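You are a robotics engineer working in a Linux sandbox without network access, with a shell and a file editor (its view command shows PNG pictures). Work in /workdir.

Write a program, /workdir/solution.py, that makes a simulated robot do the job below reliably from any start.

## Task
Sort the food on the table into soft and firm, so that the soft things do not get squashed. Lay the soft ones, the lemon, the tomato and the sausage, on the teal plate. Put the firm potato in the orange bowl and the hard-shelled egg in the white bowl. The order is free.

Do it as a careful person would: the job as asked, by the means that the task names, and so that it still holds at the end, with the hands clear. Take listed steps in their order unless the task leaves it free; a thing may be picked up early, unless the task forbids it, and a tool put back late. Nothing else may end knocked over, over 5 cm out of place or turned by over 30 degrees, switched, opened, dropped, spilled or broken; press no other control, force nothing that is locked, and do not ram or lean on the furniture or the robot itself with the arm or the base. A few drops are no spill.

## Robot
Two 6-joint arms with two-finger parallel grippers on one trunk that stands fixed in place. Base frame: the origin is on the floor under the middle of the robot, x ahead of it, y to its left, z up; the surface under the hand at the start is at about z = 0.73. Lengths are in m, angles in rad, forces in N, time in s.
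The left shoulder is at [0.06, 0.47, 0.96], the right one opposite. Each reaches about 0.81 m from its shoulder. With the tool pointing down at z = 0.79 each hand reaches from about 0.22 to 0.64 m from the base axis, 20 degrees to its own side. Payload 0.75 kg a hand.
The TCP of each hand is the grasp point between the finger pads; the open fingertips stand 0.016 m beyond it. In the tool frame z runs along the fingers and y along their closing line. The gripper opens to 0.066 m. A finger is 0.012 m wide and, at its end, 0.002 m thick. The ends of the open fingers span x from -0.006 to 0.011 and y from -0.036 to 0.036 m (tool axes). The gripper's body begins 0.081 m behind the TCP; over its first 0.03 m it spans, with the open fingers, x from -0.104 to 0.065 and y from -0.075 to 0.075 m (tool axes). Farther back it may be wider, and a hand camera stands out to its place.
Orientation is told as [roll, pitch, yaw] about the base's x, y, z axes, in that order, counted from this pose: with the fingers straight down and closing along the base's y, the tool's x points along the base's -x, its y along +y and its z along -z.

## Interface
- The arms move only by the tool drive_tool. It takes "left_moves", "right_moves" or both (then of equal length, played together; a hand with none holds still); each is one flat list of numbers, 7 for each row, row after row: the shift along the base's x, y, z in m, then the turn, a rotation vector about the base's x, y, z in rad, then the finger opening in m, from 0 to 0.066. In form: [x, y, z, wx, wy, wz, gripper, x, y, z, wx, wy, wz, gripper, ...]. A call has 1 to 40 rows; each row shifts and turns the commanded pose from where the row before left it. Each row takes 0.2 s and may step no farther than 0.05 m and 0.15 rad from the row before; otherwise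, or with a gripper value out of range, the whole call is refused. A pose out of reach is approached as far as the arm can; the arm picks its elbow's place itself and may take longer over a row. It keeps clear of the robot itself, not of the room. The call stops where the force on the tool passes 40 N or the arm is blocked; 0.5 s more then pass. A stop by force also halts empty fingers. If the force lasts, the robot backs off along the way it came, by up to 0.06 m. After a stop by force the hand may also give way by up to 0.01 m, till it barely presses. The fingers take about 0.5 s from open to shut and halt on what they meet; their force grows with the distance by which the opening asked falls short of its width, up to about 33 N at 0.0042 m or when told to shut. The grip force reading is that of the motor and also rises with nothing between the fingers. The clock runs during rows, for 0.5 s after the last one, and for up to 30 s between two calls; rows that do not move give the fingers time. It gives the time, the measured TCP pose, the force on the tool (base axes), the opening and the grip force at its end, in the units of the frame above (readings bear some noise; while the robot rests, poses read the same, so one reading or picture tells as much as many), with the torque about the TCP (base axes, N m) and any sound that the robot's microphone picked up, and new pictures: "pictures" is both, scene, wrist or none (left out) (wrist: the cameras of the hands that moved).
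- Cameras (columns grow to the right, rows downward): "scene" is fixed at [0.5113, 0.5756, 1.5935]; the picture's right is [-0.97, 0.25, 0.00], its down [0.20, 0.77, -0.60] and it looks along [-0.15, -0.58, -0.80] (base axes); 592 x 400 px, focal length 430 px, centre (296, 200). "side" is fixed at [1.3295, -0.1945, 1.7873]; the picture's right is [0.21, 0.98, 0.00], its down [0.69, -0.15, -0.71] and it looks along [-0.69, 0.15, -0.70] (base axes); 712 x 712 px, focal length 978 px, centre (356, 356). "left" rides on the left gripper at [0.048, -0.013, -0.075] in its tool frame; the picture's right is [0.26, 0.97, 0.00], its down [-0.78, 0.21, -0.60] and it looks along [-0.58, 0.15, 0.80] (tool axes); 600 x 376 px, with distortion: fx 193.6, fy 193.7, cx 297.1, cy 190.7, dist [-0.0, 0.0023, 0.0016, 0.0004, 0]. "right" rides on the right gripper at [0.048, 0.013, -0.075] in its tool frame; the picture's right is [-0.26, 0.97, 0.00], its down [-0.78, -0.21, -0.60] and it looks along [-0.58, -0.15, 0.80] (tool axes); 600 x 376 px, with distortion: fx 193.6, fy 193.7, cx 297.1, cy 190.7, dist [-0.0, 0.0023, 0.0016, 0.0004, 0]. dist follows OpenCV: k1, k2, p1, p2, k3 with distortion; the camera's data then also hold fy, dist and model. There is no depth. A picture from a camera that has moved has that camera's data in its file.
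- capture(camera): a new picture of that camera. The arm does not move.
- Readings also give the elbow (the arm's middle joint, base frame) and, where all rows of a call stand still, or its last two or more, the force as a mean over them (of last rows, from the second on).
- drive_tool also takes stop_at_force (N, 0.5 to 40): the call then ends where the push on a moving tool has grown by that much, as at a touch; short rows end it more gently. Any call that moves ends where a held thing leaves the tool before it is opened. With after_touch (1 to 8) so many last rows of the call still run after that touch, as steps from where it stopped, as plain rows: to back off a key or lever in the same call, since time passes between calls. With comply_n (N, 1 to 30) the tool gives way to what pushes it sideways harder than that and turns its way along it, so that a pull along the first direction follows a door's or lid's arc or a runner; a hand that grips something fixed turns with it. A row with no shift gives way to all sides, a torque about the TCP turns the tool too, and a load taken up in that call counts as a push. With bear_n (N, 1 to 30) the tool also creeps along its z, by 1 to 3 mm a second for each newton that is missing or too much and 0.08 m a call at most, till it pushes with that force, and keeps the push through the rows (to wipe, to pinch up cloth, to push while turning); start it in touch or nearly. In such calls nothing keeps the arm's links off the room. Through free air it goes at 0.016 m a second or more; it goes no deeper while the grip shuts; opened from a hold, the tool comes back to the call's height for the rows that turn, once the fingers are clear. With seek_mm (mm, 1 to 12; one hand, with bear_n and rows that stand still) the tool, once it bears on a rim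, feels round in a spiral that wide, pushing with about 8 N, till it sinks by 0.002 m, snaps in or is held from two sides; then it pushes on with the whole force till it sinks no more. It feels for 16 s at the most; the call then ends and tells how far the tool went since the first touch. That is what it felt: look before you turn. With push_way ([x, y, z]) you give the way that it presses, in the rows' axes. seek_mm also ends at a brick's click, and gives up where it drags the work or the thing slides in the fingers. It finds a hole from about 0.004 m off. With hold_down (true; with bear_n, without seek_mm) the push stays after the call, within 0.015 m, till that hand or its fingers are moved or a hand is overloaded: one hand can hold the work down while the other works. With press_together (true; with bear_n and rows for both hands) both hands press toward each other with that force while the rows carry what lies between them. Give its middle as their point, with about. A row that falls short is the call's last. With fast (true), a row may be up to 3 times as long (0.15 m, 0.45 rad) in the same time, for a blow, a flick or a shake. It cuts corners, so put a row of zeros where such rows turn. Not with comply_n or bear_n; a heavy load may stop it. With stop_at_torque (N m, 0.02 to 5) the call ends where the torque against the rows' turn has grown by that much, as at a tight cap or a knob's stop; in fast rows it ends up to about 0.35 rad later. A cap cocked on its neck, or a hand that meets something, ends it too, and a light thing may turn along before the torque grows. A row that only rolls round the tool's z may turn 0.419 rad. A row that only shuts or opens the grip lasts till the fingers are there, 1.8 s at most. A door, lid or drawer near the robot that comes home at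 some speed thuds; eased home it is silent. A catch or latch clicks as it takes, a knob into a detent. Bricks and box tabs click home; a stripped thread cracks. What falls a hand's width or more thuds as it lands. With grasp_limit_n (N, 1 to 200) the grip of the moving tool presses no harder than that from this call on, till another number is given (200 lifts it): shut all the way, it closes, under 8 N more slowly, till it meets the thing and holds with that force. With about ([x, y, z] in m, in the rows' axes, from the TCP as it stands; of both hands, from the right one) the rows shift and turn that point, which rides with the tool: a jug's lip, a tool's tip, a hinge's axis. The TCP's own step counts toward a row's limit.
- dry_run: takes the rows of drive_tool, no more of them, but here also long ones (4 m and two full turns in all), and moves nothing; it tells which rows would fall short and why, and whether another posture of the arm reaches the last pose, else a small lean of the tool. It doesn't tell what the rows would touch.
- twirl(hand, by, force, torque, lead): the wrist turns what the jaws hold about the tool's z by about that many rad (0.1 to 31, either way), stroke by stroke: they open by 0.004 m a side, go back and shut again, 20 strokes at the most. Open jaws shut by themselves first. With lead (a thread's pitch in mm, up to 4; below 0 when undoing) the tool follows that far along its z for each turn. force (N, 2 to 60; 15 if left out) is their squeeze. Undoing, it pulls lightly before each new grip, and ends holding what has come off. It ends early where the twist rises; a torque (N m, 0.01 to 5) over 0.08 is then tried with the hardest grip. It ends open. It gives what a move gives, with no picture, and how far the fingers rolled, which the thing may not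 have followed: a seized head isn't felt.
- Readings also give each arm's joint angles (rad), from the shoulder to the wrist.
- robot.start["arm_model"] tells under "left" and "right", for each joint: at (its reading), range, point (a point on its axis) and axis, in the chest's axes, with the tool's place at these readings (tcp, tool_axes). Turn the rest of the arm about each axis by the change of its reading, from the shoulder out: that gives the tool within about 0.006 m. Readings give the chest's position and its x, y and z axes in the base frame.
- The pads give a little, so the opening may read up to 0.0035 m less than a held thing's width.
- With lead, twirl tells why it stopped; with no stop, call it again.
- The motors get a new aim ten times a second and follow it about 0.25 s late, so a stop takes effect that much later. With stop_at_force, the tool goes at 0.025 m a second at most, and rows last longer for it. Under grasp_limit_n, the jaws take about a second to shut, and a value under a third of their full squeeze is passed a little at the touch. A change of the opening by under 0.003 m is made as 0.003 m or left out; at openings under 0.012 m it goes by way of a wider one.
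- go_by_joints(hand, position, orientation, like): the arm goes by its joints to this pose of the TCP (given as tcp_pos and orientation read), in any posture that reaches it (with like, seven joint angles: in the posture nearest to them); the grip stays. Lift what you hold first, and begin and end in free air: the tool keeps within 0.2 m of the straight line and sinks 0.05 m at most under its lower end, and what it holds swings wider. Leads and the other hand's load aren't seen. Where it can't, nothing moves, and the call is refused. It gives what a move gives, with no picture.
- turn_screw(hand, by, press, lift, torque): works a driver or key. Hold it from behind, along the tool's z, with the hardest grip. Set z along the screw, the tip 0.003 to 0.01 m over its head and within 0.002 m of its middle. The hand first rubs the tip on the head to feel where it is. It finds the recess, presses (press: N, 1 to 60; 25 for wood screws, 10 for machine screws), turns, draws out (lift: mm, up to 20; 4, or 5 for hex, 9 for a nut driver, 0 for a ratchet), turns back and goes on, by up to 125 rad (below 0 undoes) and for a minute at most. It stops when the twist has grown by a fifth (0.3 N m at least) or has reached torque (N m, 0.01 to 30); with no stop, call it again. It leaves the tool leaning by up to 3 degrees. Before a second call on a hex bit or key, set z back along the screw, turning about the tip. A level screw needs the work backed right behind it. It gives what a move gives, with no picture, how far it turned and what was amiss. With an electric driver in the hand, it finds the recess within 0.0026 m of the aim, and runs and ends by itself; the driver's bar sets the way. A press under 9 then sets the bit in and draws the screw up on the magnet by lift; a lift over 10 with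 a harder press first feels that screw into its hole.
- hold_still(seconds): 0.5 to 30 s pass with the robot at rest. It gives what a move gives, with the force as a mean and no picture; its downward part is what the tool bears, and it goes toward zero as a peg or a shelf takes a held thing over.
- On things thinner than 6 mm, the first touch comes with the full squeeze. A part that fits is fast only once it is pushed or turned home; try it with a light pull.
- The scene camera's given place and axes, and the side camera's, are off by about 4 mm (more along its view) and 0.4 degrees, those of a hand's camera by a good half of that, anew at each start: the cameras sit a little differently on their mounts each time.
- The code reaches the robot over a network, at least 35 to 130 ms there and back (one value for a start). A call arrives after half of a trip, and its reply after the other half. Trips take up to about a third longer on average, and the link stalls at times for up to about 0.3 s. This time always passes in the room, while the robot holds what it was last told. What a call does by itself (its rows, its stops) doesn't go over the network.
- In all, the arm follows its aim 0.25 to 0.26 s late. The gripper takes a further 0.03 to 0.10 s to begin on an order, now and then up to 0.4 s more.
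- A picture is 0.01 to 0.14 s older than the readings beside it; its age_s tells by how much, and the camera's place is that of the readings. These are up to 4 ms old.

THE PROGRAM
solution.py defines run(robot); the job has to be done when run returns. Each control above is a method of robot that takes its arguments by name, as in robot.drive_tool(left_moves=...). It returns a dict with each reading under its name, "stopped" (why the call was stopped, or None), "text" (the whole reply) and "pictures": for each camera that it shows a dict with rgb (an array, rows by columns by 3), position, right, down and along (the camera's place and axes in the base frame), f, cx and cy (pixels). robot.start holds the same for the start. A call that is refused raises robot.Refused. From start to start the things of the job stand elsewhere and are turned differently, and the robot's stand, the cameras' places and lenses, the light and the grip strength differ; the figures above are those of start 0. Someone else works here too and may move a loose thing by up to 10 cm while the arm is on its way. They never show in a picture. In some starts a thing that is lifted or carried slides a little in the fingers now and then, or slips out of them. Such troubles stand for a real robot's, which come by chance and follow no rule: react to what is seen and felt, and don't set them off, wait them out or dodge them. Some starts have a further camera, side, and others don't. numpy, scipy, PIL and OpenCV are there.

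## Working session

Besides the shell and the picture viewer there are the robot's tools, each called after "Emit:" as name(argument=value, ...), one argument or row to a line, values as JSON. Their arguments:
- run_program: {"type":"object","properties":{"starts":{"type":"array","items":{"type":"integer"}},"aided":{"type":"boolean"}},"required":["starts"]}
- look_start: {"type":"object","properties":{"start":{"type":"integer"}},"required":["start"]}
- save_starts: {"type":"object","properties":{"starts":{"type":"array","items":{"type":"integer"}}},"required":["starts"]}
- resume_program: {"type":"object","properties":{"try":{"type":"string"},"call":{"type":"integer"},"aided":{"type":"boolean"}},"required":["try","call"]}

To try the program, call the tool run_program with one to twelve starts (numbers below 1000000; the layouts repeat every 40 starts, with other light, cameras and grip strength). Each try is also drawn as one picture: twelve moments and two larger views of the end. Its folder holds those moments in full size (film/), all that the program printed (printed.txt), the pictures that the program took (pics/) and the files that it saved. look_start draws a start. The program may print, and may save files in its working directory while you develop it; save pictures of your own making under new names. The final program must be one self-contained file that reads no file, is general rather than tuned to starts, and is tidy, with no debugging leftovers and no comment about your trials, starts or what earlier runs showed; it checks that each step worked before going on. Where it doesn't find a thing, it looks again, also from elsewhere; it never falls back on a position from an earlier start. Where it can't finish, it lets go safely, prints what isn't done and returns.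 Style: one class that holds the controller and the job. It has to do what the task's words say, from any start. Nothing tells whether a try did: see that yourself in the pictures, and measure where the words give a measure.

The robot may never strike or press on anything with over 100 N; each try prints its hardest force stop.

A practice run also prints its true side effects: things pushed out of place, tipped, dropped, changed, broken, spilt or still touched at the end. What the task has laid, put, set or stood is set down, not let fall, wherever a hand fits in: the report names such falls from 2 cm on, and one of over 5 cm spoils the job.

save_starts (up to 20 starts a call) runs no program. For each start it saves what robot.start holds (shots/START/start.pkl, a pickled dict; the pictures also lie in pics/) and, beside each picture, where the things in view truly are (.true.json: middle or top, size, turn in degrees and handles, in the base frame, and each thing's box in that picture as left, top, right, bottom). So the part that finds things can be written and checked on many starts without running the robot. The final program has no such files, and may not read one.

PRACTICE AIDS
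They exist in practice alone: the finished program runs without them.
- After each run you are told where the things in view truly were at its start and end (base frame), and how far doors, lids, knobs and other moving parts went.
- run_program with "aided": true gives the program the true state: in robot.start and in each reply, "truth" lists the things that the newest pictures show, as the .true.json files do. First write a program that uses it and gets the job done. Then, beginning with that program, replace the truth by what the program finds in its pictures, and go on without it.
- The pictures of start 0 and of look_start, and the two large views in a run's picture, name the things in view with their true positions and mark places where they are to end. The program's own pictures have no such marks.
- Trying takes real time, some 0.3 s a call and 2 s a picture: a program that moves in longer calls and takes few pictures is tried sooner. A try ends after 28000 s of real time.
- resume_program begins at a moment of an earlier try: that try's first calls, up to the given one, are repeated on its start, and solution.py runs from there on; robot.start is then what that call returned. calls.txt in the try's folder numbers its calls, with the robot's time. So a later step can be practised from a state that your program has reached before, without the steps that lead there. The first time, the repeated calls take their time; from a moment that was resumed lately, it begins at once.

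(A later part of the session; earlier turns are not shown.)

View /workdir/view/a.png

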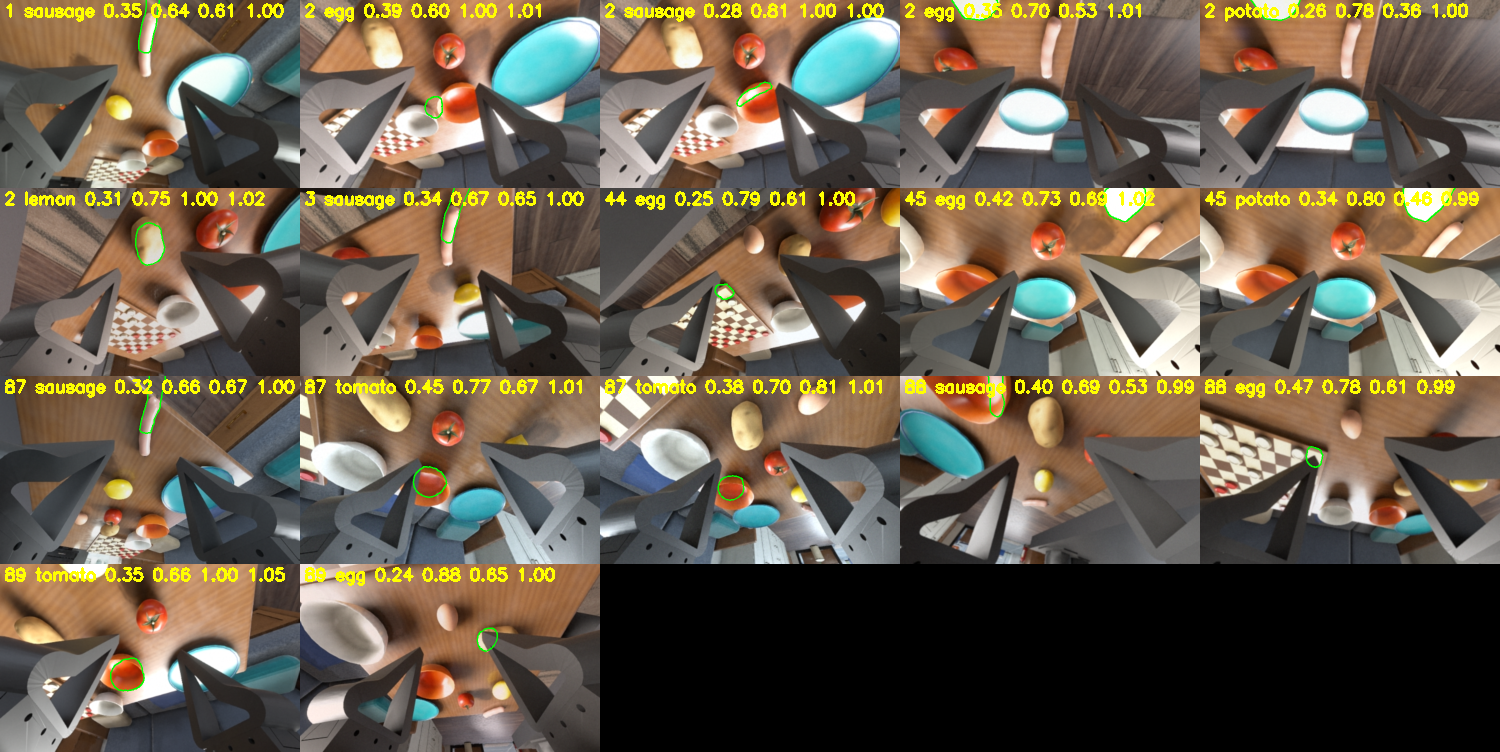

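```bash
cd /workdir; ls; ls dev tools runs; wc -l dev/*.py; cat dev/core.py
```

```text
dev
pics
runs
shots
solution.py
start0
tools
view
dev:
aided_tail.py
core.py
dev_base.py
exp1.py
exp2.py

runs:
002_start0
005_start0
006_start0
006_start1
007_start1
007_start2
008_start1
009_start1
010_start0
010_start3
010_start44
010_start45
010_start46
010_start87
010_start88
010_start89
011_start1
012_start1
013_start2
014_start7

tools:
collect1.py
collect_tail.py
common.py
dl.pkl
fitfinger.py
kin.py
mkset.py
motion_part.py
px.pkl
px2.pkl
show.py
testfind.py
testfind2.py
tfind.py
track.py
vision_part.py
   40 dev/aided_tail.py
  716 dev/core.py
   23 dev/dev_base.py
   35 dev/exp1.py
   38 dev/exp2.py
  852 total
"""Sorts the food: the soft things onto the teal plate, the potato and the egg into their bowls."""
from types import SimpleNamespace as Record

import cv2
import numpy as np
from scipy.optimize import least_squares
from scipy.spatial import cKDTree
from scipy.spatial.transform import Rotation

TABLE = 0.73
FLOOR = TABLE + .004        # inside of the plate and the bowls
DECK = .87                  # top of the robot's grey platform
WHITE = (255, 255, 255)

# half: half axes, the long one first; height: of the middle (of a vessel: the rim) over its support;
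# tones: the colour from shade to glare; spread: how far a colour may stray from these.
KINDS = {
    'plate': Record(half=(.111, .111, .012), height=.019, spread=.16,
                    tones=[(35, 105, 114), (63, 182, 189), (95, 235, 240), (160, 245, 247)]),
    'orange bowl': Record(half=(.0675, .0675, .058), height=.056, spread=.12,
                          tones=[(123, 39, 13), (191, 72, 24), (223, 107, 44), (243, 148, 85), (252, 200, 150)]),
    'white bowl': Record(half=(.0675, .0675, .058), height=.056, spread=.06,
                         tones=[(115, 108, 98), (191, 183, 170), (222, 219, 209), WHITE]),
    'tomato': Record(half=(.0333, .0333, .029), height=.028, spread=.12,
                     tones=[(90, 25, 14), (152, 50, 28), (224, 82, 44), (252, 127, 92)]),
    'lemon': Record(half=(.041, .0295, .029), height=.0285, spread=.11,
                    tones=[(122, 88, 18), (195, 158, 33), (230, 200, 62), (245, 235, 125), (253, 254, 200), WHITE]),
    'potato': Record(half=(.047, .0335, .0275), height=.027, spread=.055,
                     tones=[(85, 58, 30), (154, 117, 71), (192, 150, 95), (224, 186, 123), (242, 213, 149),
                            (252, 242, 182), WHITE]),
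    'sausage': Record(half=(.059, .0123, .012), height=.012, spread=.05,
                      tones=[(117, 80, 65), (196, 149, 133), (226, 181, 164), (243, 205, 189), WHITE]),
    'egg': Record(half=(.028, .0215, .0215), height=.021, spread=.045,
                  tones=[(85, 56, 40), (151, 106, 81), (191, 139, 110), (224, 174, 141), (242, 205, 173),
                         (252, 237, 210), WHITE]),
}
VESSELS = ('plate', 'orange bowl', 'white bowl')

# squeeze: N; spot: the wished place from the vessel's middle, away from the shoulder and across.
JOB = {
    'egg': Record(vessel='white bowl', squeeze=7, spot=(0, 0)),
    'potato': Record(vessel='orange bowl', squeeze=12, spot=(0, 0)),
    'tomato': Record(vessel='plate', squeeze=4, spot=(.015, -.046)),
    'lemon': Record(vessel='plate', squeeze=4, spot=(.015, .046)),
    'sausage': Record(vessel='plate', squeeze=4, spot=(-.055, 0)),
}

HANDS = {'left': 1, 'right': -1}
DOWN = np.diag([-1., 1, -1])
UP = np.array([0, 0, 1.])
OPEN = .066
WRIST = .2                  # from the TCP back to the wrist's centre
REACH = .575                # from the shoulder to the wrist's centre
JOINTS = [0, 1, 3, 4, 5, 6]
PLAY = np.array([.0035, .023, .011, .004, .006, .006])      # how far friction holds each joint back
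# Edges of an open finger as the hand's camera sees them, its bulk, and the face of the gripper's body.
FINGER_EDGES = np.array([[(-.025, .0394, -.05), (-.0036, .0336, .01)], [(-.002, .033, .0155), (.004, .033, .0155)],
                         [(.0092, .0367, .012), (.0155, .0511, -.02)]])
FINGER = np.array([(x, y, z) for y, z, xs in ((.035, .016, (-.004, .007)), (.041, 0, (-.007, .011)),
                                              (.051, -.02, (-.014, .016)), (.07, -.05, (-.03, .022))) for x in xs])
BODY = np.array([(x, y, -.081) for x in np.linspace(-.104, .065, 6) for y in np.linspace(-.075, .075, 5)])


class Setback(Exception):
    """A step did not work out; the thing has to be looked for and taken anew."""


class Sorter:
    def __init__(self, robot):
        self.robot = robot
        self.now = robot.start
        self.lag = {hand: np.zeros(6) for hand in HANDS}
        self.opening = dict.fromkeys(HANDS, OPEN)
        self.mount = {hand: np.zeros(3) for hand in HANDS}
        self.tables = self.colour_tables()
        self.things = {}

    # ------------------------------------------------------------------ geometry

    @staticmethod
    def turn(vector):
        return Rotation.from_rotvec(vector).as_matrix()

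    @staticmethod
    def between(first, second):
        return Rotation.from_matrix(second @ first.T).as_rotvec()

    @staticmethod
    def unit(v):
        return v / np.maximum(np.linalg.norm(v, axis=-1, keepdims=True), 1e-12)

    @staticmethod
    def wrap(angle, middle=0., period=2 * np.pi):
        return middle + (angle - middle + period / 2) % period - period / 2

    def lying(self, name, centre, yaw, bend=0., size=1.):
        return Record(name=name, centre=np.array(centre, float), axes=self.turn(yaw * UP), bend=bend, size=size)

    @staticmethod
    def heading(thing):
        return np.arctan2(thing.axes[1, 0], thing.axes[0, 0])

    @staticmethod
    def skin(thing, ball):
        """Points of the unit ball as points on the thing, from its middle; the sausage is blunt and bent."""
        points = ball * KINDS[thing.name].half
        if thing.name == 'sausage':
            t = ball[..., 0] ** 2
            points[..., 1:] *= np.sqrt(1 + t + t ** 2 + t ** 3 + t ** 4)[..., None]
            points[..., 1] += thing.bend * t
        return points * thing.size @ thing.axes.T

    def ground(self, points):
        """Height of the table or the vessel under each point."""
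        height = np.full(points.shape[:-1], TABLE)
        for name in VESSELS:
            if name in self.things:
                kind = KINDS[name]
                out = np.linalg.norm(points[..., :2] - self.things[name].centre[:2], axis=-1) / kind.half[0]
                height = np.where(out < 1, FLOOR + (TABLE + kind.height - FLOOR) * out ** 3.5, height)
        return height

    def room(self, points, ignore):
        """Least distance from the points to the things on the table; vessels count as filled."""
        least = .1
        for name, thing in self.things.items():
            if name in ignore:
                continue
            offset, half = points - thing.centre, np.array(KINDS[name].half)
            if name in VESSELS:
                gap = np.maximum(np.linalg.norm(offset[..., :2], axis=-1) - half[0], offset[..., 2])
            else:
                core = (half[0] - half[1]) * thing.axes[:, 0]
                along = np.clip(offset @ core / (core @ core + 1e-12), -1, 1)
                gap = np.linalg.norm(offset - along[..., None] * core, axis=-1) - half[1]
            least = min(least, gap.min())
        return least

    @staticmethod
    def fingers(points, opening):
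        one = points - [0, (OPEN - opening) / 2, 0]
        return np.stack([one, one * [1, -1, 1]])

    def hand_points(self, opening):
        return np.concatenate([*self.fingers(FINGER, opening), BODY])

    # ------------------------------------------------------------------ arms

    def pose(self, hand):
        tool = Rotation.from_euler('xyz', self.now[hand + '_orientation']).as_matrix() @ DOWN
        return np.array(self.now[hand + '_tcp_pos']), tool

    def width(self, hand):
        return self.now[hand + '_gripper_width']

    def shoulder(self, hand):
        return np.add(self.robot.start['arm_model'][hand]['point'][1], self.robot.start['chest position'])

    def bearing(self, hand, point):
        way = point - self.shoulder(hand)
        return np.arctan2(way[1], way[0])

    def leaning(self, hand, point, yaw, back=0.):
        """The most upright tool that reaches the point and the way back from it; None if there is none."""
        way, bearing = point - self.shoulder(hand), self.bearing(hand, point)
        tilts = np.arange(0, 1, .02)
        along = np.stack([np.sin(tilts) * np.cos(bearing), np.sin(tilts) * np.sin(bearing), -np.cos(tilts)], -1)
        stretch = np.max([np.linalg.norm(way - (WRIST + extra) * along, axis=-1) for extra in (0, back)], 0)
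        if stretch.min() > REACH:
            return None
        tilt = tilts[np.argmax(stretch <= REACH)]
        return self.turn(tilt * np.array([np.sin(bearing), -np.cos(bearing), 0])) @ self.turn(yaw * UP) @ DOWN

    def stance(self, hand, point, tool):
        """A pose as position, lean and yaw, the yaw counted the way round that the wrist can turn."""
        lean = self.unit(np.cross(tool[:, 2], UP)) * -np.arccos(np.clip(-tool[2, 2], -1, 1))
        flat = self.turn(-lean) @ tool @ DOWN
        return np.r_[point, lean, self.wrap(np.arctan2(flat[1, 0], flat[0, 0]), self.bearing(hand, point))]

    def forward(self, hand, angles):
        model = self.robot.start['arm_model'][hand]
        frame, shift = np.eye(3), np.array(self.robot.start['chest position'], float)
        axes, points = [], []
        for joint, angle in zip(JOINTS, angles):
            axis, point = np.array(model['axis'][joint]), np.array(model['point'][joint])
            axes.append(frame @ axis)
            points.append(frame @ point + shift)
            swing = self.turn(axis * (angle - model['at'][joint]))
            shift, frame = shift + frame @ (point - swing @ point), frame @ swing
        tcp = frame @ model['tcp'] + shift
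        jacobian = np.vstack([np.cross(axes, tcp - np.array(points)).T, np.transpose(axes)])
        return tcp, frame @ np.transpose(model['tool_axes']), jacobian

    def inverse(self, hand, point, tool):
        angles = np.array(self.now[hand + '_joint angles'])[JOINTS]
        for _ in range(40):
            tcp, axes, jacobian = self.forward(hand, angles)
            miss = np.r_[point - tcp, self.between(axes, tool)]
            if np.abs(miss).max() < 1e-5:
                break
            angles = angles + np.clip(np.linalg.solve(jacobian.T @ jacobian + 1e-5 * np.eye(6), jacobian.T @ miss), -.3, .3)
        return angles

    def drive(self, hand, rows, **options):
        moves = [float(x) for row in rows for x in (*row, self.opening[hand])]
        self.now = self.robot.drive_tool(**{hand + '_moves': moves}, **options)

    def step(self, hand, point, tool, pace):
        """One straight move; it first takes up the play of the joints that change direction."""
        here, there = self.inverse(hand, *self.pose(hand)), self.inverse(hand, point, tool)
        change, lag = there - here, self.lag[hand]
        slack = .8 * PLAY * np.sign(change) - lag
        lead = lag + slack * (slack * change > 0) * np.clip(np.abs(change) / .002, 0, 1)
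        poses = [self.forward(hand, angles) for angles in (here + lag, here + lead, there + lead)]
        rows = []
        for (start, first, _), (end, second, _), stride in zip(poses, poses[1:], (.04, pace)):
            twist = np.r_[end - start, self.between(first, second)]
            count = int(np.clip(np.ceil(max(np.linalg.norm(twist[:3]) / stride, np.linalg.norm(twist[3:]) / .12)), 1, 36))
            rows += [twist / count] * count
        self.drive(hand, rows)
        self.lag[hand] = np.clip(there + lead - self.inverse(hand, *self.pose(hand)), -PLAY, PLAY)
        if self.now['stopped']:
            raise Setback(f'the {hand} arm was stopped: {self.now["stopped"]}')

    def move(self, hand, point, tool, within=.004, pace=.03, tries=3):
        start, end = self.stance(hand, *self.pose(hand)), self.stance(hand, point, tool)
        legs = int(np.ceil(abs(end[6] - start[6]) / 1.3))
        for leg in range(1, legs):
            via = start + (end - start) * leg / legs
            self.step(hand, via[:3], self.turn(via[3:6]) @ self.turn(via[6] * UP) @ DOWN, pace)
        for _ in range(tries):
            self.step(hand, point, tool, pace)
            if np.linalg.norm(point - self.pose(hand)[0]) < within:
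                break

    def set_fingers(self, hand, opening, **options):
        self.opening[hand] = opening
        self.drive(hand, np.zeros((2, 6)), **options)

    def rise(self, hand, height):
        """Draws the hand back along its fingers up to that height."""
        point, tool = self.pose(hand)
        if point[2] < height - .005:
            self.move(hand, point + tool[:, 2] * (height - point[2]) / tool[2, 2], tool, within=.01, pace=.015)

    def park(self, hand):
        side = HANDS[hand]
        rest = np.array([.2, .3 * side, 1.08])
        if np.linalg.norm(self.pose(hand)[0] - rest) > .04:
            self.rise(hand, TABLE + .14)
            self.move(hand, rest, self.turn(-.8 * side * UP) @ DOWN, pace=.04, tries=1)

    # ------------------------------------------------------------------ pictures

    @staticmethod
    def tint(rgb):
        rgb = np.asarray(rgb, np.float32)
        top = rgb.max(-1)
        return np.stack([(rgb[..., 0] - rgb[..., 1]) / (top + 8), (rgb[..., 1] - rgb[..., 2]) / (top + 8), top / 700], -1)

    def colour_tables(self):
        """For each kind of thing, how much each colour looks like it."""
        levels = np.arange(2, 256, 4)
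        cube = self.tint(np.stack(np.meshgrid(levels, levels, levels, indexing='ij'), -1)).reshape(-1, 3)
        tables = {}
        for name, kind in KINDS.items():
            path = np.concatenate([np.linspace(a, b, 20) for a, b in zip(kind.tones, kind.tones[1:])])
            distance = cKDTree(self.tint(path)).query(cube)[0] / kind.spread
            telling = 1 if name == 'white bowl' else np.clip(.5 + 4 * np.hypot(cube[:, 0], cube[:, 1]), 0, 1)
            tables[name] = (telling / (1 + distance ** 4)).astype(np.float32)
        tables['lemon'] *= 1 - .7 * tables['potato']
        return tables

    def look(self, camera):
        if camera in HANDS:
            self.drive(camera, np.zeros((1, 6)), pictures='wrist')
        reply = self.now if camera in HANDS else self.robot.capture(camera=camera)
        return self.make_view(camera, reply['pictures'][camera])

    def make_view(self, camera, picture):
        """A picture with its geometry, the fingers masked out and the colours balanced on the robot's grey."""
        rgb = cv2.GaussianBlur(picture['rgb'], (0, 0), .7).astype(np.float32)
        view = Record(
            eye=np.array(picture['position'], float), axes=np.array([picture[k] for k in ('right', 'down', 'along')], float),
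            focal=np.array([picture['f'], picture.get('fy', picture['f'])]),
            middle=np.array([picture['cx'], picture['cy']]) - .5, lens=picture.get('dist', np.zeros(5)),
< truncated lines 348-529 >
...e = self.sample(view.free, pixels - 2 * way) * self.sample(view.free, pixels + 2 * way) > .99
        fading = self.sample(likeness, pixels - 3 * way) - self.sample(likeness, pixels + 3 * way)
        gain = np.where(free, np.sqrt(step) * (1 + .5 * fading), 2) - .5 * (offsets / reach) ** 2
        kink = .5 * ((offsets[:, None] - offsets) / .0012) ** 2
        total, choices = np.zeros(len(offsets)), []
        for row in np.concatenate([gain] * 3):
            options = total - kink
            choices.append(options.argmax(1))
            total = options.max(1) + row
        path = [total.argmax()]
        for choice in choices[:0:-1]:
            path.append(choice[path[-1]])
        taken = np.arange(count), np.array(path[::-1][count:2 * count])
        return Record(view=view, edge=pixels[taken], normal=normal, scale=scale,
                      weight=np.minimum(step[taken] / 10, 1) * free[taken])

    def misfit(self, sighting, thing, skew):
        """How far the traced edge lies outside the thing's outline, in metres."""
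        view = self.skewed(sighting.view, skew)
        rim = self.project(view, self.silhouette(view, thing, len(sighting.edge)))
        return ((sighting.edge - rim) * sighting.normal).sum(-1) / sighting.scale

    def fit(self, sightings, thing, skew, height, doubt):
        """The thing's pose and the hand's skew that suit all sightings; its height is known within doubt."""
        def moved(x):
            return Record(name=thing.name, centre=x[:3], axes=thing.axes @ self.turn(x[3] * UP), bend=x[4], size=x[5])

        def residuals(x):
            edges = np.concatenate([self.misfit(s, moved(x), x[6:]) * s.weight / .001 for s in sightings])
            edges = .4 * edges / (1 + edges ** 2) ** .25
            priors = [(x[:2] - thing.centre[:2]) / .02, [(x[2] - height) / doubt, x[3] / .5, x[4] / .01],
                      [(x[5] - 1) / (.005 if thing.name in VESSELS else .025)], x[6:] / [.04, .04, .02]]
            return np.concatenate([edges, *priors])

        start = np.r_[thing.centre, 0, thing.bend, thing.size, skew]
        x = least_squares(residuals, start, x_scale=[.001] * 3 + [.03, .001] + [.01] * 4, max_nfev=20).x
        return moved(x), x[6:]

    def refine(self, view, thing, skew, sightings, height, doubt=.001):
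        """Adds this view to the sightings and fits the thing to them."""
        sightings.append(None)
        for reach in (.009, .005):
            sightings[-1] = self.trace(self.skewed(view, skew), thing, reach)
            thing, skew = self.fit(sightings, thing, skew, height, doubt)
        self.skewed(view, skew)
        return thing, skew

    def off_middle(self, sighting, thing, skew, across):
        """How far the middle between the thing's two flanks lies from its centre, along the closing line."""
        out = self.misfit(sighting, thing, skew)
        points = self.silhouette(sighting.view, thing, len(out))
        side = self.unit(points - thing.centre) @ across
        flanks = [np.exp((sign * side - 1) / .04) * (sighting.weight + .02) for sign in (1, -1)]
        return (np.average(out, weights=flanks[0]) - np.average(out, weights=flanks[1])) / 2

    # ------------------------------------------------------------------ taking

    def plan_grasp(self, hand, name):
        """The cheapest way for this hand to take the thing, or None."""
        thing, (long, short, _) = self.things[name], KINDS[name].half
        bearing, plans = self.bearing(hand, thing.centre), []
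        for twist in np.arange(24) * np.pi / 12:
            yaw = self.wrap(self.heading(thing) + twist, bearing)
            width = 2 * np.hypot(short * np.cos(twist), long * np.sin(twist))
            tool = self.leaning(hand, thing.centre, yaw, back=.14)
            if tool is None or abs(yaw - bearing) > 2.3 or width > (.058 if name == 'egg' else 2 * short + .0005):
                continue
            opening = min(OPEN, width + .018)
            points = thing.centre + self.hand_points(opening) @ tool.T
            back = max(.003, (self.ground(thing.centre) + .004 - points[:, 2].min()) / -tool[2, 2])
            room = self.room(points - back * tool[:, 2], [name] + [v for v in VESSELS if self.lies_in(name, v)])
            cost = (100 * max(.01 - room, 0) + .1 * abs(yaw - bearing) + 15 * (width - 2 * short) + 30 * back
                    + np.hypot(*tool[:2, 2]) + 2 * abs(tool[2, 1]))
            plans.append(Record(hand=hand, tool=tool, twist=twist, opening=opening, back=back, room=room, cost=cost))
        return min(plans, key=lambda plan: plan.cost, default=None)

    def hover(self, hand, name):
        """Brings the hand's camera over the thing, finds it and its neighbours anew, and plans the grasp."""
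        for _ in range(4):
            plan, thing = self.plan_grasp(hand, name), self.things[name]
            if plan is None:
                raise Setback(f'the {hand} hand does not reach the {name}')
            self.rise(hand, TABLE + .14)
            self.move(hand, thing.centre - .14 * plan.tool[:, 2], plan.tool, within=.015)
            view = self.look(hand)
            seen = self.spot(view, name, thing.centre, .13)
            if seen is None:
                raise Setback(f'the {name} is not where it was seen')
            self.things[name] = self.refine(view, seen, np.zeros(3), [], seen.centre[2])[0]
            self.cover(view, self.silhouette(view, self.things[name]))
            for other in JOB:
                if other != name and other in self.things and np.linalg.norm(self.things[other].centre - seen.centre) < .13:
                    self.things[other] = self.spot(view, other, self.things[other].centre, .025) or self.things[other]
            again = self.plan_grasp(hand, name)
            if (again and np.linalg.norm(seen.centre - thing.centre) < .03
                    and np.linalg.norm(self.between(plan.tool, again.tool)) < .5):
                return again
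        raise Setback(f'the {name} is seen at a new place each time')

    def approach(self, hand, name, plan):
        """Feeds the fingers down by sight till they stand just over the thing's flanks."""
        if self.opening[hand] != plan.opening:
            self.set_fingers(hand, plan.opening)
        thing, skew, sightings = self.things[name], np.zeros(3), []
        height, tool, goal, planned = self.ground(thing.centre) + KINDS[name].height, plan.tool, thing.centre, self.heading(thing)
        slack = max((plan.opening - 2 * KINDS[name].half[1]) / 4, .0006)
        for stage, above in enumerate((.13, .085, .055) + (.034,) * 5):
            self.move(hand, goal - above * tool[:, 2], tool @ self.turn(-skew), pace=.012,
                      within=.005 if stage < 2 else .002)
            view = self.skewed(self.look(hand), skew)
            seen = self.spot(view, name, thing.centre, .02)
            if seen is None:
                raise Setback(f'the {name} was lost from sight')
            thing.centre = seen.centre
            thing, skew = self.refine(view, thing, skew, sightings, height)
            self.things[name] = thing
            if stage < 3 and name != 'tomato':
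                tool = self.turn((self.heading(thing) - planned) * UP) @ plan.tool
            goal = thing.centre + tool[:, 1] * self.off_middle(sightings[-1], thing, skew, tool[:, 1])
            miss = (goal - view.tcp) @ tool
            self.note('stage', name, stage, 'score %.2f' % self.last_score, 'miss', miss * 1000, 'skew', np.degrees(skew), 'size %.3f' % thing.size, 'flank %.1f' % ((goal - thing.centre) @ tool[:, 1] * 1000))
            if stage >= 3 and abs(miss[1]) < slack and abs(miss[0]) < .004:
                break
        return goal, tool, skew

    def take(self, hand, name):
        """Shuts the fingers gently on the thing and lifts it."""
        plan = self.hover(hand, name)
        goal, tool, skew = self.approach(hand, name, plan)
        thing = self.things[name]
        grip = goal - plan.back * tool[:, 2]
        self.move(hand, grip, tool @ self.turn(-skew), within=.003, pace=.006, tries=2)
        self.note('down', name, (grip - self.pose(hand)[0]) @ tool * 1000, self.now[hand + '_wrist_force'])
        if (grip - self.pose(hand)[0]) @ tool[:, 2] > .008:
            raise Setback(f'the fingers did not get down round the {name}')
        self.set_fingers(hand, 0, grasp_limit_n=JOB[name].squeeze)
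        self.note('shut', name, self.width(hand), self.now[hand + '_grip_force'])
        point, read = self.pose(hand)
        true = read @ self.turn(skew)
        held = Record(name=name, centre=(thing.centre - point) @ true * [1, 0, 1], axes=true.T @ thing.axes,
                      bend=thing.bend, size=1.)
        self.check_hold(hand, name)
        self.move(hand, point + .025 * UP, read, within=.01, pace=.008)
        self.check_hold(hand, name)
        return held

    def check_hold(self, hand, name):
        if self.width(hand) < 1.2 * KINDS[name].half[1]:
            raise Setback(f'the {name} is not between the fingers')

    # ------------------------------------------------------------------ setting down

    def carried(self, held, point, tool):
        return Record(name=held.name, centre=point + tool @ held.centre, axes=tool @ held.axes, bend=held.bend, size=1.)

    def load_points(self, held, opening):
        """Points on the held thing and on the hand, in the tool's frame."""
        ball = self.unit(np.stack(np.meshgrid(*[np.arange(-3., 4)] * 3), -1).reshape(-1, 3))
        return np.concatenate([held.centre + self.skin(held, ball), self.hand_points(opening)])

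    def plan_release(self, hand, held):
        """The cheapest pose that leaves the held thing just over a free spot in its vessel, or None."""
        name, job = held.name, JOB[held.name]
        middle = self.things[job.vessel].centre
        bearing = self.bearing(hand, middle)
        wish = middle + self.turn(bearing * UP) @ (*job.spot, 0)
        opening = min(OPEN, 2 * KINDS[name].half[1] + .014)
        load, plans = self.load_points(held, opening), []
        steps = np.arange(-6, 7) * .011 if job.vessel == 'plate' else [0]
        for spot in (middle + (x, y, 0) for x in steps for y in steps if np.hypot(x, y) < .068):
            spot[2] = self.ground(spot) + KINDS[name].height
            for yaw in bearing + np.arange(-6, 7) * np.pi / 12:
                tool = self.leaning(hand, spot, yaw, back=.08)
                if tool is None:
                    continue
                point = spot - tool @ held.centre
                points = point + load @ tool.T
                lift = (self.ground(points) - points[:, 2]).max() + .003
                room = self.room(points + lift * UP, (name,) + VESSELS)
                overhang = np.linalg.norm(points[:343, :2] - middle[:2], axis=-1).max() - KINDS[job.vessel].half[0] + .015
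                cost = (100 * max(.01 - room, 0) + 10 * np.linalg.norm((spot - wish)[:2]) + 60 * lift
                        + 100 * max(overhang, 0) + .1 * abs(yaw - bearing))
                plans.append(Record(point=point + lift * UP, tool=tool, opening=opening, lift=lift, room=room, cost=cost))
        return min(plans, key=lambda plan: plan.cost, default=None)

    def carry(self, hand, held, point, tool):
        """Carries the held thing to over the point, no higher than the things on the way ask for."""
        start, first = self.pose(hand)
        load, swing = self.load_points(held, self.width(hand)), self.between(first, tool)
        swept = np.concatenate([(start + (point - start) * t) * [1, 1, 0] + load @ (self.turn(swing * t) @ first).T
                                for t in np.linspace(0, 1, 25)])
        height = TABLE + .03 - swept[:, 2].min()
        while height < TABLE + .2 and self.room(swept + height * UP, [held.name]) < .025:
            height += .005
        if start[2] < height - .005:
            self.move(hand, np.r_[start[:2], height], first, within=.008, pace=.015)
        self.move(hand, np.r_[point[:2], height], tool, within=.006, pace=.02)
        self.check_hold(hand, held.name)

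    def inspect(self, hand, held):
        """Sees how the thing now sits in the fingers and where its vessel stands."""
        view, vessel = self.look(hand), JOB[held.name].vessel
        thing = self.carried(held, view.tcp, view.tool)
        thing, skew = self.refine(view, thing, np.zeros(3), [], thing.centre[2], doubt=.01)
        true = view.tool @ self.turn(skew)
        self.note('held', held.name, held.centre * 1000, (thing.centre - view.tcp) @ true * 1000, 'size %.3f' % thing.size)
        self.cover(view, self.silhouette(view, thing))
        seen = self.spot(self.skewed(view, np.zeros(3)), vessel, self.things[vessel].centre, .13)
        if seen is None:
            self.note('no vessel', self.last_score)
            return held
        seen, skew = self.refine(view, seen, np.zeros(3), [], seen.centre[2], doubt=.002)
        self.note('vessel', 'score %.2f' % self.last_score, (seen.centre - self.things[vessel].centre) * 1000, np.degrees(skew))
        self.things[vessel] = seen
        return held

    def set_down(self, hand, held):
        name = held.name
        plan = self.plan_release(hand, held)
        if plan is None:
            raise Setback(f'the {hand} hand does not reach the {JOB[name].vessel}')
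        self.carry(hand, held, plan.point, plan.tool)
        held = self.inspect(hand, held)
        plan = self.plan_release(hand, held)
        self.note('release', name, plan.point, 'tilt %.0f lift %.1f room %.1f' % (np.degrees(np.arccos(-plan.tool[2, 2])), plan.lift * 1000, plan.room * 1000))
        self.move(hand, np.r_[plan.point[:2], self.pose(hand)[0][2]], plan.tool, pace=.015)
        self.move(hand, plan.point + .015 * UP, plan.tool, pace=.008, tries=1)
        self.move(hand, plan.point, plan.tool, within=.003, pace=.004, tries=2)
        self.note('at', (plan.point - self.pose(hand)[0]) * 1000, self.width(hand), self.now[hand + '_wrist_force'])
        self.check_hold(hand, name)
        self.set_fingers(hand, plan.opening)
        point, tool = self.pose(hand)
        self.things[name] = self.carried(held, point, tool)
        self.move(hand, point - .04 * tool[:, 2], tool, pace=.008, tries=1)
        self.rise(hand, TABLE + .15)
        self.set_fingers(hand, OPEN)
        view = self.look(hand)
        seen = self.spot(view, name, self.things[name].centre, .1)
        self.note('after', name, 'score %.2f' % self.last_score, seen and (seen.centre - self.things[name].centre) * 1000)
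        if seen is None:
            raise Setback(f'the {name} is not seen where it was set down')
        self.things[name] = seen

    def lies_in(self, name, vessel):
        return (name in self.things and vessel in self.things and
                np.linalg.norm((self.things[name].centre - self.things[vessel].centre)[:2]) < KINDS[vessel].half[0] - .02)

    def note(self, *a):
        pass
```

```bash
cd /workdir; cat dev/dev_base.py; echo ------; cat dev/aided_tail.py; echo ------; cat dev/exp2.py; echo -----; cat tools/show.py; echo ----; cat tools/common.py; echo ----; cat tools/tfind.py; echo ----; cat tools/mkset.py
```

```text
import pickle, traceback
np.set_printoptions(precision=1,suppress=True,linewidth=200)
TN={'plate':'teal melamine plate','orange bowl':'orange melamine bowl','white bowl':'white melamine bowl'}
def axis(t):
    if 'corners' not in t: return np.radians(t['yaw'])+(np.pi/2 if t['name']=='egg' else 0)
    c=np.array(t['corners']); d=max([c[2]-c[0],c[3]-c[1]],key=np.linalg.norm); return np.arctan2(d[1],d[0])
class Dev(Sorter):
    log=[]; n=0
    def note(self,*a):
        with open('notes.txt','a') as f: print('%.0f'%self.now['t'],*a,file=f)
    def look(self,camera):
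        v=super().look(camera); self.log.append((camera,self.now)); return v
    def truth(self):
        T={}
        for c in('scene','side'):
            if c in self.robot.start['pictures']:
                T.update({t['name']:t for t in self.robot.capture(camera=c)['truth']})
        for n in KINDS:
            t=T.get(TN.get(n,n))
            if t:
                c=np.array(t['centre']); c[2]=(TABLE if n in VESSELS else self.ground(c))+KINDS[n].height
                self.things[n]=self.lying(n,c,axis(t))
------

import pickle, traceback
np.set_printoptions(precision=1,suppress=True,linewidth=200)
TN={'plate':'teal melamine plate','orange bowl':'orange melamine bowl','white bowl':'white melamine bowl'}
def axis(t):
    if 'corners' not in t: return np.radians(t['yaw'])+(np.pi/2 if t['name']=='egg' else 0)
    c=np.array(t['corners']); d=max([c[2]-c[0],c[3]-c[1]],key=np.linalg.norm); return np.arctan2(d[1],d[0])
class Dev(Sorter):
    log=[]; n=0
    def note(self,*a):
        with open('notes.txt','a') as f: print('%.0f'%self.now['t'],*a,file=f)
    def look(self,camera):
        v=super().look(camera); self.log.append((camera,self.now)); return v
    def truth(self):
        T={}
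        for c in('scene','side'):
            if c in self.robot.start['pictures']:
                T.update({t['name']:t for t in self.robot.capture(camera=c)['truth']})
        for n in KINDS:
            t=T.get(TN.get(n,n))
            if t:
                c=np.array(t['centre']); c[2]=(TABLE if n in VESSELS else self.ground(c))+KINDS[n].height
                self.things[n]=self.lying(n,c,axis(t))
def run(robot):
    x=Dev(robot)
    for h in HANDS: x.park(h); x.calibrate(h)
    x.truth()
    for name in JOB:
        v=x.things[JOB[name].vessel].centre
        hand=min(HANDS,key=lambda h:max(np.linalg.norm(v-x.shoulder(h)),np.linalg.norm(x.things[name].centre-x.shoulder(h))))
        for h in HANDS:
            if h!=hand: x.park(h)
        for k in range(2):
            try:
                held=x.take(hand,name); x.set_down(hand,held); break
            except Setback as e:
                print(name,e); x.note('SETBACK',e); x.set_fingers(hand,OPEN); x.park(hand); x.truth()
                if x.lies_in(name,JOB[name].vessel): break
    for h in HANDS: x.park(h)
    pickle.dump(x.log,open('log.pkl','wb'))
------
def run(robot):
    x=Dev(robot)
    for h in HANDS: x.park(h); x.calibrate(h)
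    x.truth()
    def tz(h,name):
        x.look(h); t=[t for t in x.now['truth'] if t['name']==name]
        return np.array(t[0]['centre']) if t else np.zeros(3)
    def trial(h,name,back,dx,dyaw,force,shut=0):
        x.truth1(h,name)
        plan=x.plan_grasp(h,name); plan.tool=x.turn(dyaw*UP)@plan.tool
        x.move(h,x.things[name].centre-.13*plan.tool[:,2],plan.tool)
        goal,tool,skew=x.approach(h,name,plan); R=tool@x.turn(-skew)
        c0=tz(h,name); p=goal-back*tool[:,2]+dx*tool[:,0]
        x.move(h,p,R,within=.002,pace=.006); c1=tz(h,name); p1=x.pose(h)[0]
        x.set_fingers(h,shut,grasp_limit_n=force); w=[x.width(h)]; f=x.now[h+'_grip_force']
        x.move(h,p+.025*UP,R,pace=.008); c2=tz(h,name); rise=x.pose(h)[0][2]-p1[2]; w.append(x.width(h))
        x.drive(h,np.zeros((20,6))); c3=tz(h,name); w.append(x.width(h))
        x.move(h,p+.001*UP,R,within=.002,pace=.005); x.set_fingers(h,plan.opening); w.append(x.width(h))
        for F in(4,5,6,7):
            if x.width(h)>plan.opening-.001: break
            x.set_fingers(h,0,grasp_limit_n=F); w.append(x.width(h)); x.set_fingers(h,plan.opening); w.append(x.width(h))
        x.move(h,p+.015*UP,R,pace=.005,tries=1); c4=tz(h,name)
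        x.note('TRIAL',name,'back %.0f dx %.0f yaw %.1f F %.1f/%.1f'%(back*1e3,dx*1e3,dyaw,force,f),'tcp z %.1f'%((p1[2]-TABLE)*1e3),'w',np.array(w)*1e3,'pushed',(c1-c0)*1e3,'lift %.0f'%(rise*1e3),'thing %.0f %.0f'%((c2-c1)[2]*1e3,(c3-c1)[2]*1e3),'after',(c4-c0)*1e3)
        if c4[2]-c0[2]>.005: x.note('TRIAL stuck'); return False
        x.rise(h,TABLE+.12); return True
    def truth1(h,name):
        x.look(h)
        for t in x.now['truth']:
            if t['name']==name: c=np.array(t['centre']); c[2]=TABLE+KINDS[name].height; x.things[name]=x.lying(name,c,axis(t))
    x.truth1=truth1
    try:
        h='right'; x.hover(h,'potato')
        for back,dx in((.024,0),(.019,0),(.014,0),(.014,.012),(.014,-.012),(.004,0)):
            if not trial(h,'potato',back,dx,0,18): break
        x.park(h); h='left'; x.hover(h,'tomato')
        trial(h,'tomato',.012,0,0,3)
    except Setback as e: print(e)
    pickle.dump(x.log,open('log.pkl','wb'))
-----
import sys; sys.path.insert(0,'/workdir/tools')
from common import *
# show.py run t0-t1,t0-t1 cols [scale]
L=pickle.load(open(glob.glob(f'/workdir/runs/{sys.argv[1]}*/log.pkl')[0],'rb')); ims=[];lab=[]
spans=[[float(x) for x in s.split('-')] for s in sys.argv[2].split(',')]; k=float(sys.argv[4]) if len(sys.argv)>4 else .7
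for c,r in L:
    if any(a<=r['t']<=b for a,b in spans) and c in r['pictures']:
        im=r['pictures'][c]['rgb']; kk=k*600/im.shape[1] if im.shape[0]<500 else k*376/im.shape[0]
        ims.append(cv2.resize(im,None,fx=kk,fy=kk,interpolation=cv2.INTER_AREA)); lab.append('%s %.0f'%(c,r['t']))
sheet(ims,int(sys.argv[3]),'/workdir/view/a.png',lab)
----
import pickle, json, numpy as np, cv2, glob, os
def load(s): return pickle.load(open(f'/workdir/shots/{s}/start.pkl','rb'))
def truth(s):
    out={}
    for f in glob.glob(f'/workdir/shots/{s}/pics/*.true.json'):
        for t in json.load(open(f))['things']:
            out[t['name']]=t
    return out
def sheet(ims,cols,path,labels=None):
    h=max(i.shape[0] for i in ims); w=max(i.shape[1] for i in ims)
    rows=(len(ims)+cols-1)//cols
    S=np.zeros((rows*h,cols*w,3),np.uint8)
    for k,i in enumerate(ims):
        i=np.ascontiguousarray(i).copy()
        if labels: cv2.putText(i,str(labels[k]),(4,16),0,0.55,(255,255,0),2)
        S[k//cols*h:k//cols*h+i.shape[0],k%cols*w:k%cols*w+i.shape[1]]=i
    cv2.imwrite(path,S[...,::-1])
----
import sys,time; sys.path.insert(0,'/workdir/tools')
from mkset import *
from multiprocessing import Pool
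cv2.setNumThreads(1)
np.set_printoptions(precision=2,suppress=True,linewidth=200)
X=Sorter(Record(start=None))
def one(a):
    s,cams=a; d=load(s); T=true_things(X,truth(s)); X.things={}; vs=[X.make_view(c,d['pictures'][c]) for c in cams]; out=[]
    for n in KINDS:
        t0=time.time(); t,sc=X.search(vs,n); tot,grid=X.debug; dist=np.linalg.norm((grid-T[n].centre)[...,:2],axis=-1)
        j=np.unravel_index((tot*(dist>.06)).argmax(),tot.shape)
        out.append((s,cams,n,(tot*(dist<.03)).max(),tot[j],np.linalg.norm((t.centre-T[n].centre)[:2]),grid[j],time.time()-t0,abs(X.wrap(X.heading(t)-X.heading(T[n]),0,np.pi))))
        X.things[n]=t if out[-1][5]<.03 else T[n]
        if n not in VESSELS:
            for v in vs: X.cover(v,X.silhouette(v,X.things[n]))
    return out
if __name__=='__main__':
    S=list(range(20))+list(range(40,60))+list(range(80,100)); ims=[];lab=[]
    for cams in [c.split('+') for c in sys.argv[1:]]:
        out=sum(Pool(2).map(one,[(s,cams) for s in S]),[]); print(cams)
        for n in KINDS:
            o=[x for x in out if x[2]==n]; a=np.array([x[3] for x in o]); b=np.array([x[4] for x in o]); e=np.array([x[5] for x in o])
            print(' ',n.ljust(12),'true',np.percentile(a,[0,5,50]),'false',np.percentile(b,[50,95,100]),'wrong',(b>a).sum(),'err',np.percentile(e,[50,95,100])*1000,'yaw %.0f'%np.degrees(np.percentile([x[8] for x in o],95)),'t',round(np.mean([x[7] for x in o]),2))
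            for x in sorted(o,key=lambda x:x[3]-x[4])[:5]:
                if x[3]-x[4]>.1: break
                p=load(x[0])['pictures'][cams[0]]; v=X.make_view(cams[0],p); c=true_things(X,truth(x[0]))[n].centre
                ims.append(np.hstack([cv2.resize(cv2.getRectSubPix(p['rgb'],(80,80),tuple(X.project(v,q).tolist())),(120,120)) for q in(c,x[6])])); lab.append(f'{x[0]}{cams[0][:2]}{len(cams)} {n[:4]} {x[3]:.2f} {x[4]:.2f}')
    if ims: sheet(ims,6,'/workdir/view/a.png',lab)
----
# labelled views: (tag, camera, picture, reply, {name: fitted thing})
import sys; sys.path.insert(0,'/workdir/tools'); sys.path.insert(0,'/workdir/dev')
from common import *; from core import *
TN={'plate':'teal melamine plate','orange bowl':'orange melamine bowl','white bowl':'white melamine bowl'}
def axis(t):
    if 'corners' not in t: return np.radians(t['yaw'])+(np.pi/2 if t['name']=='egg' else 0)
    c=np.array(t['corners']); d=max([c[2]-c[0],c[3]-c[1]],key=np.linalg.norm); return np.arctan2(d[1],d[0])
def true_things(X,T):
    out={}
    for n in KINDS:
        t=T.get(TN.get(n,n))
        if t:
            c=np.array(t['centre'])
            if n in VESSELS: c[2]=TABLE+KINDS[n].height
            out[n]=X.lying(n,c,axis(t))
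    return out
def views(kind):
    X=Sorter(Record(start=None))
    if 'fixed' in kind:
        for s in list(range(20))+list(range(40,60))+list(range(80,100)):
            d=load(s); T=true_things(X,truth(s))
            for cam in('scene','side'): yield X,f'{s}',cam,d,T,None
    if 'wrist' in kind:
        DL=pickle.load(open('/workdir/tools/dl.pkl','rb'))
        for f in sorted(glob.glob('/workdir/runs/007_*/log.pkl')+glob.glob('/workdir/runs/010_*/log.pkl')):
            L=pickle.load(open(f,'rb')); s=int(f.split('start')[1].split('/')[0]); T=true_things(X,truth(s))
            for t,h,r in L[2:]:
                X.now=r; X.mount[h]=DL[s,h]; yield X,f'{s}',h,r,T,{v:k for k,v in TN.items()}.get(t,t)
```

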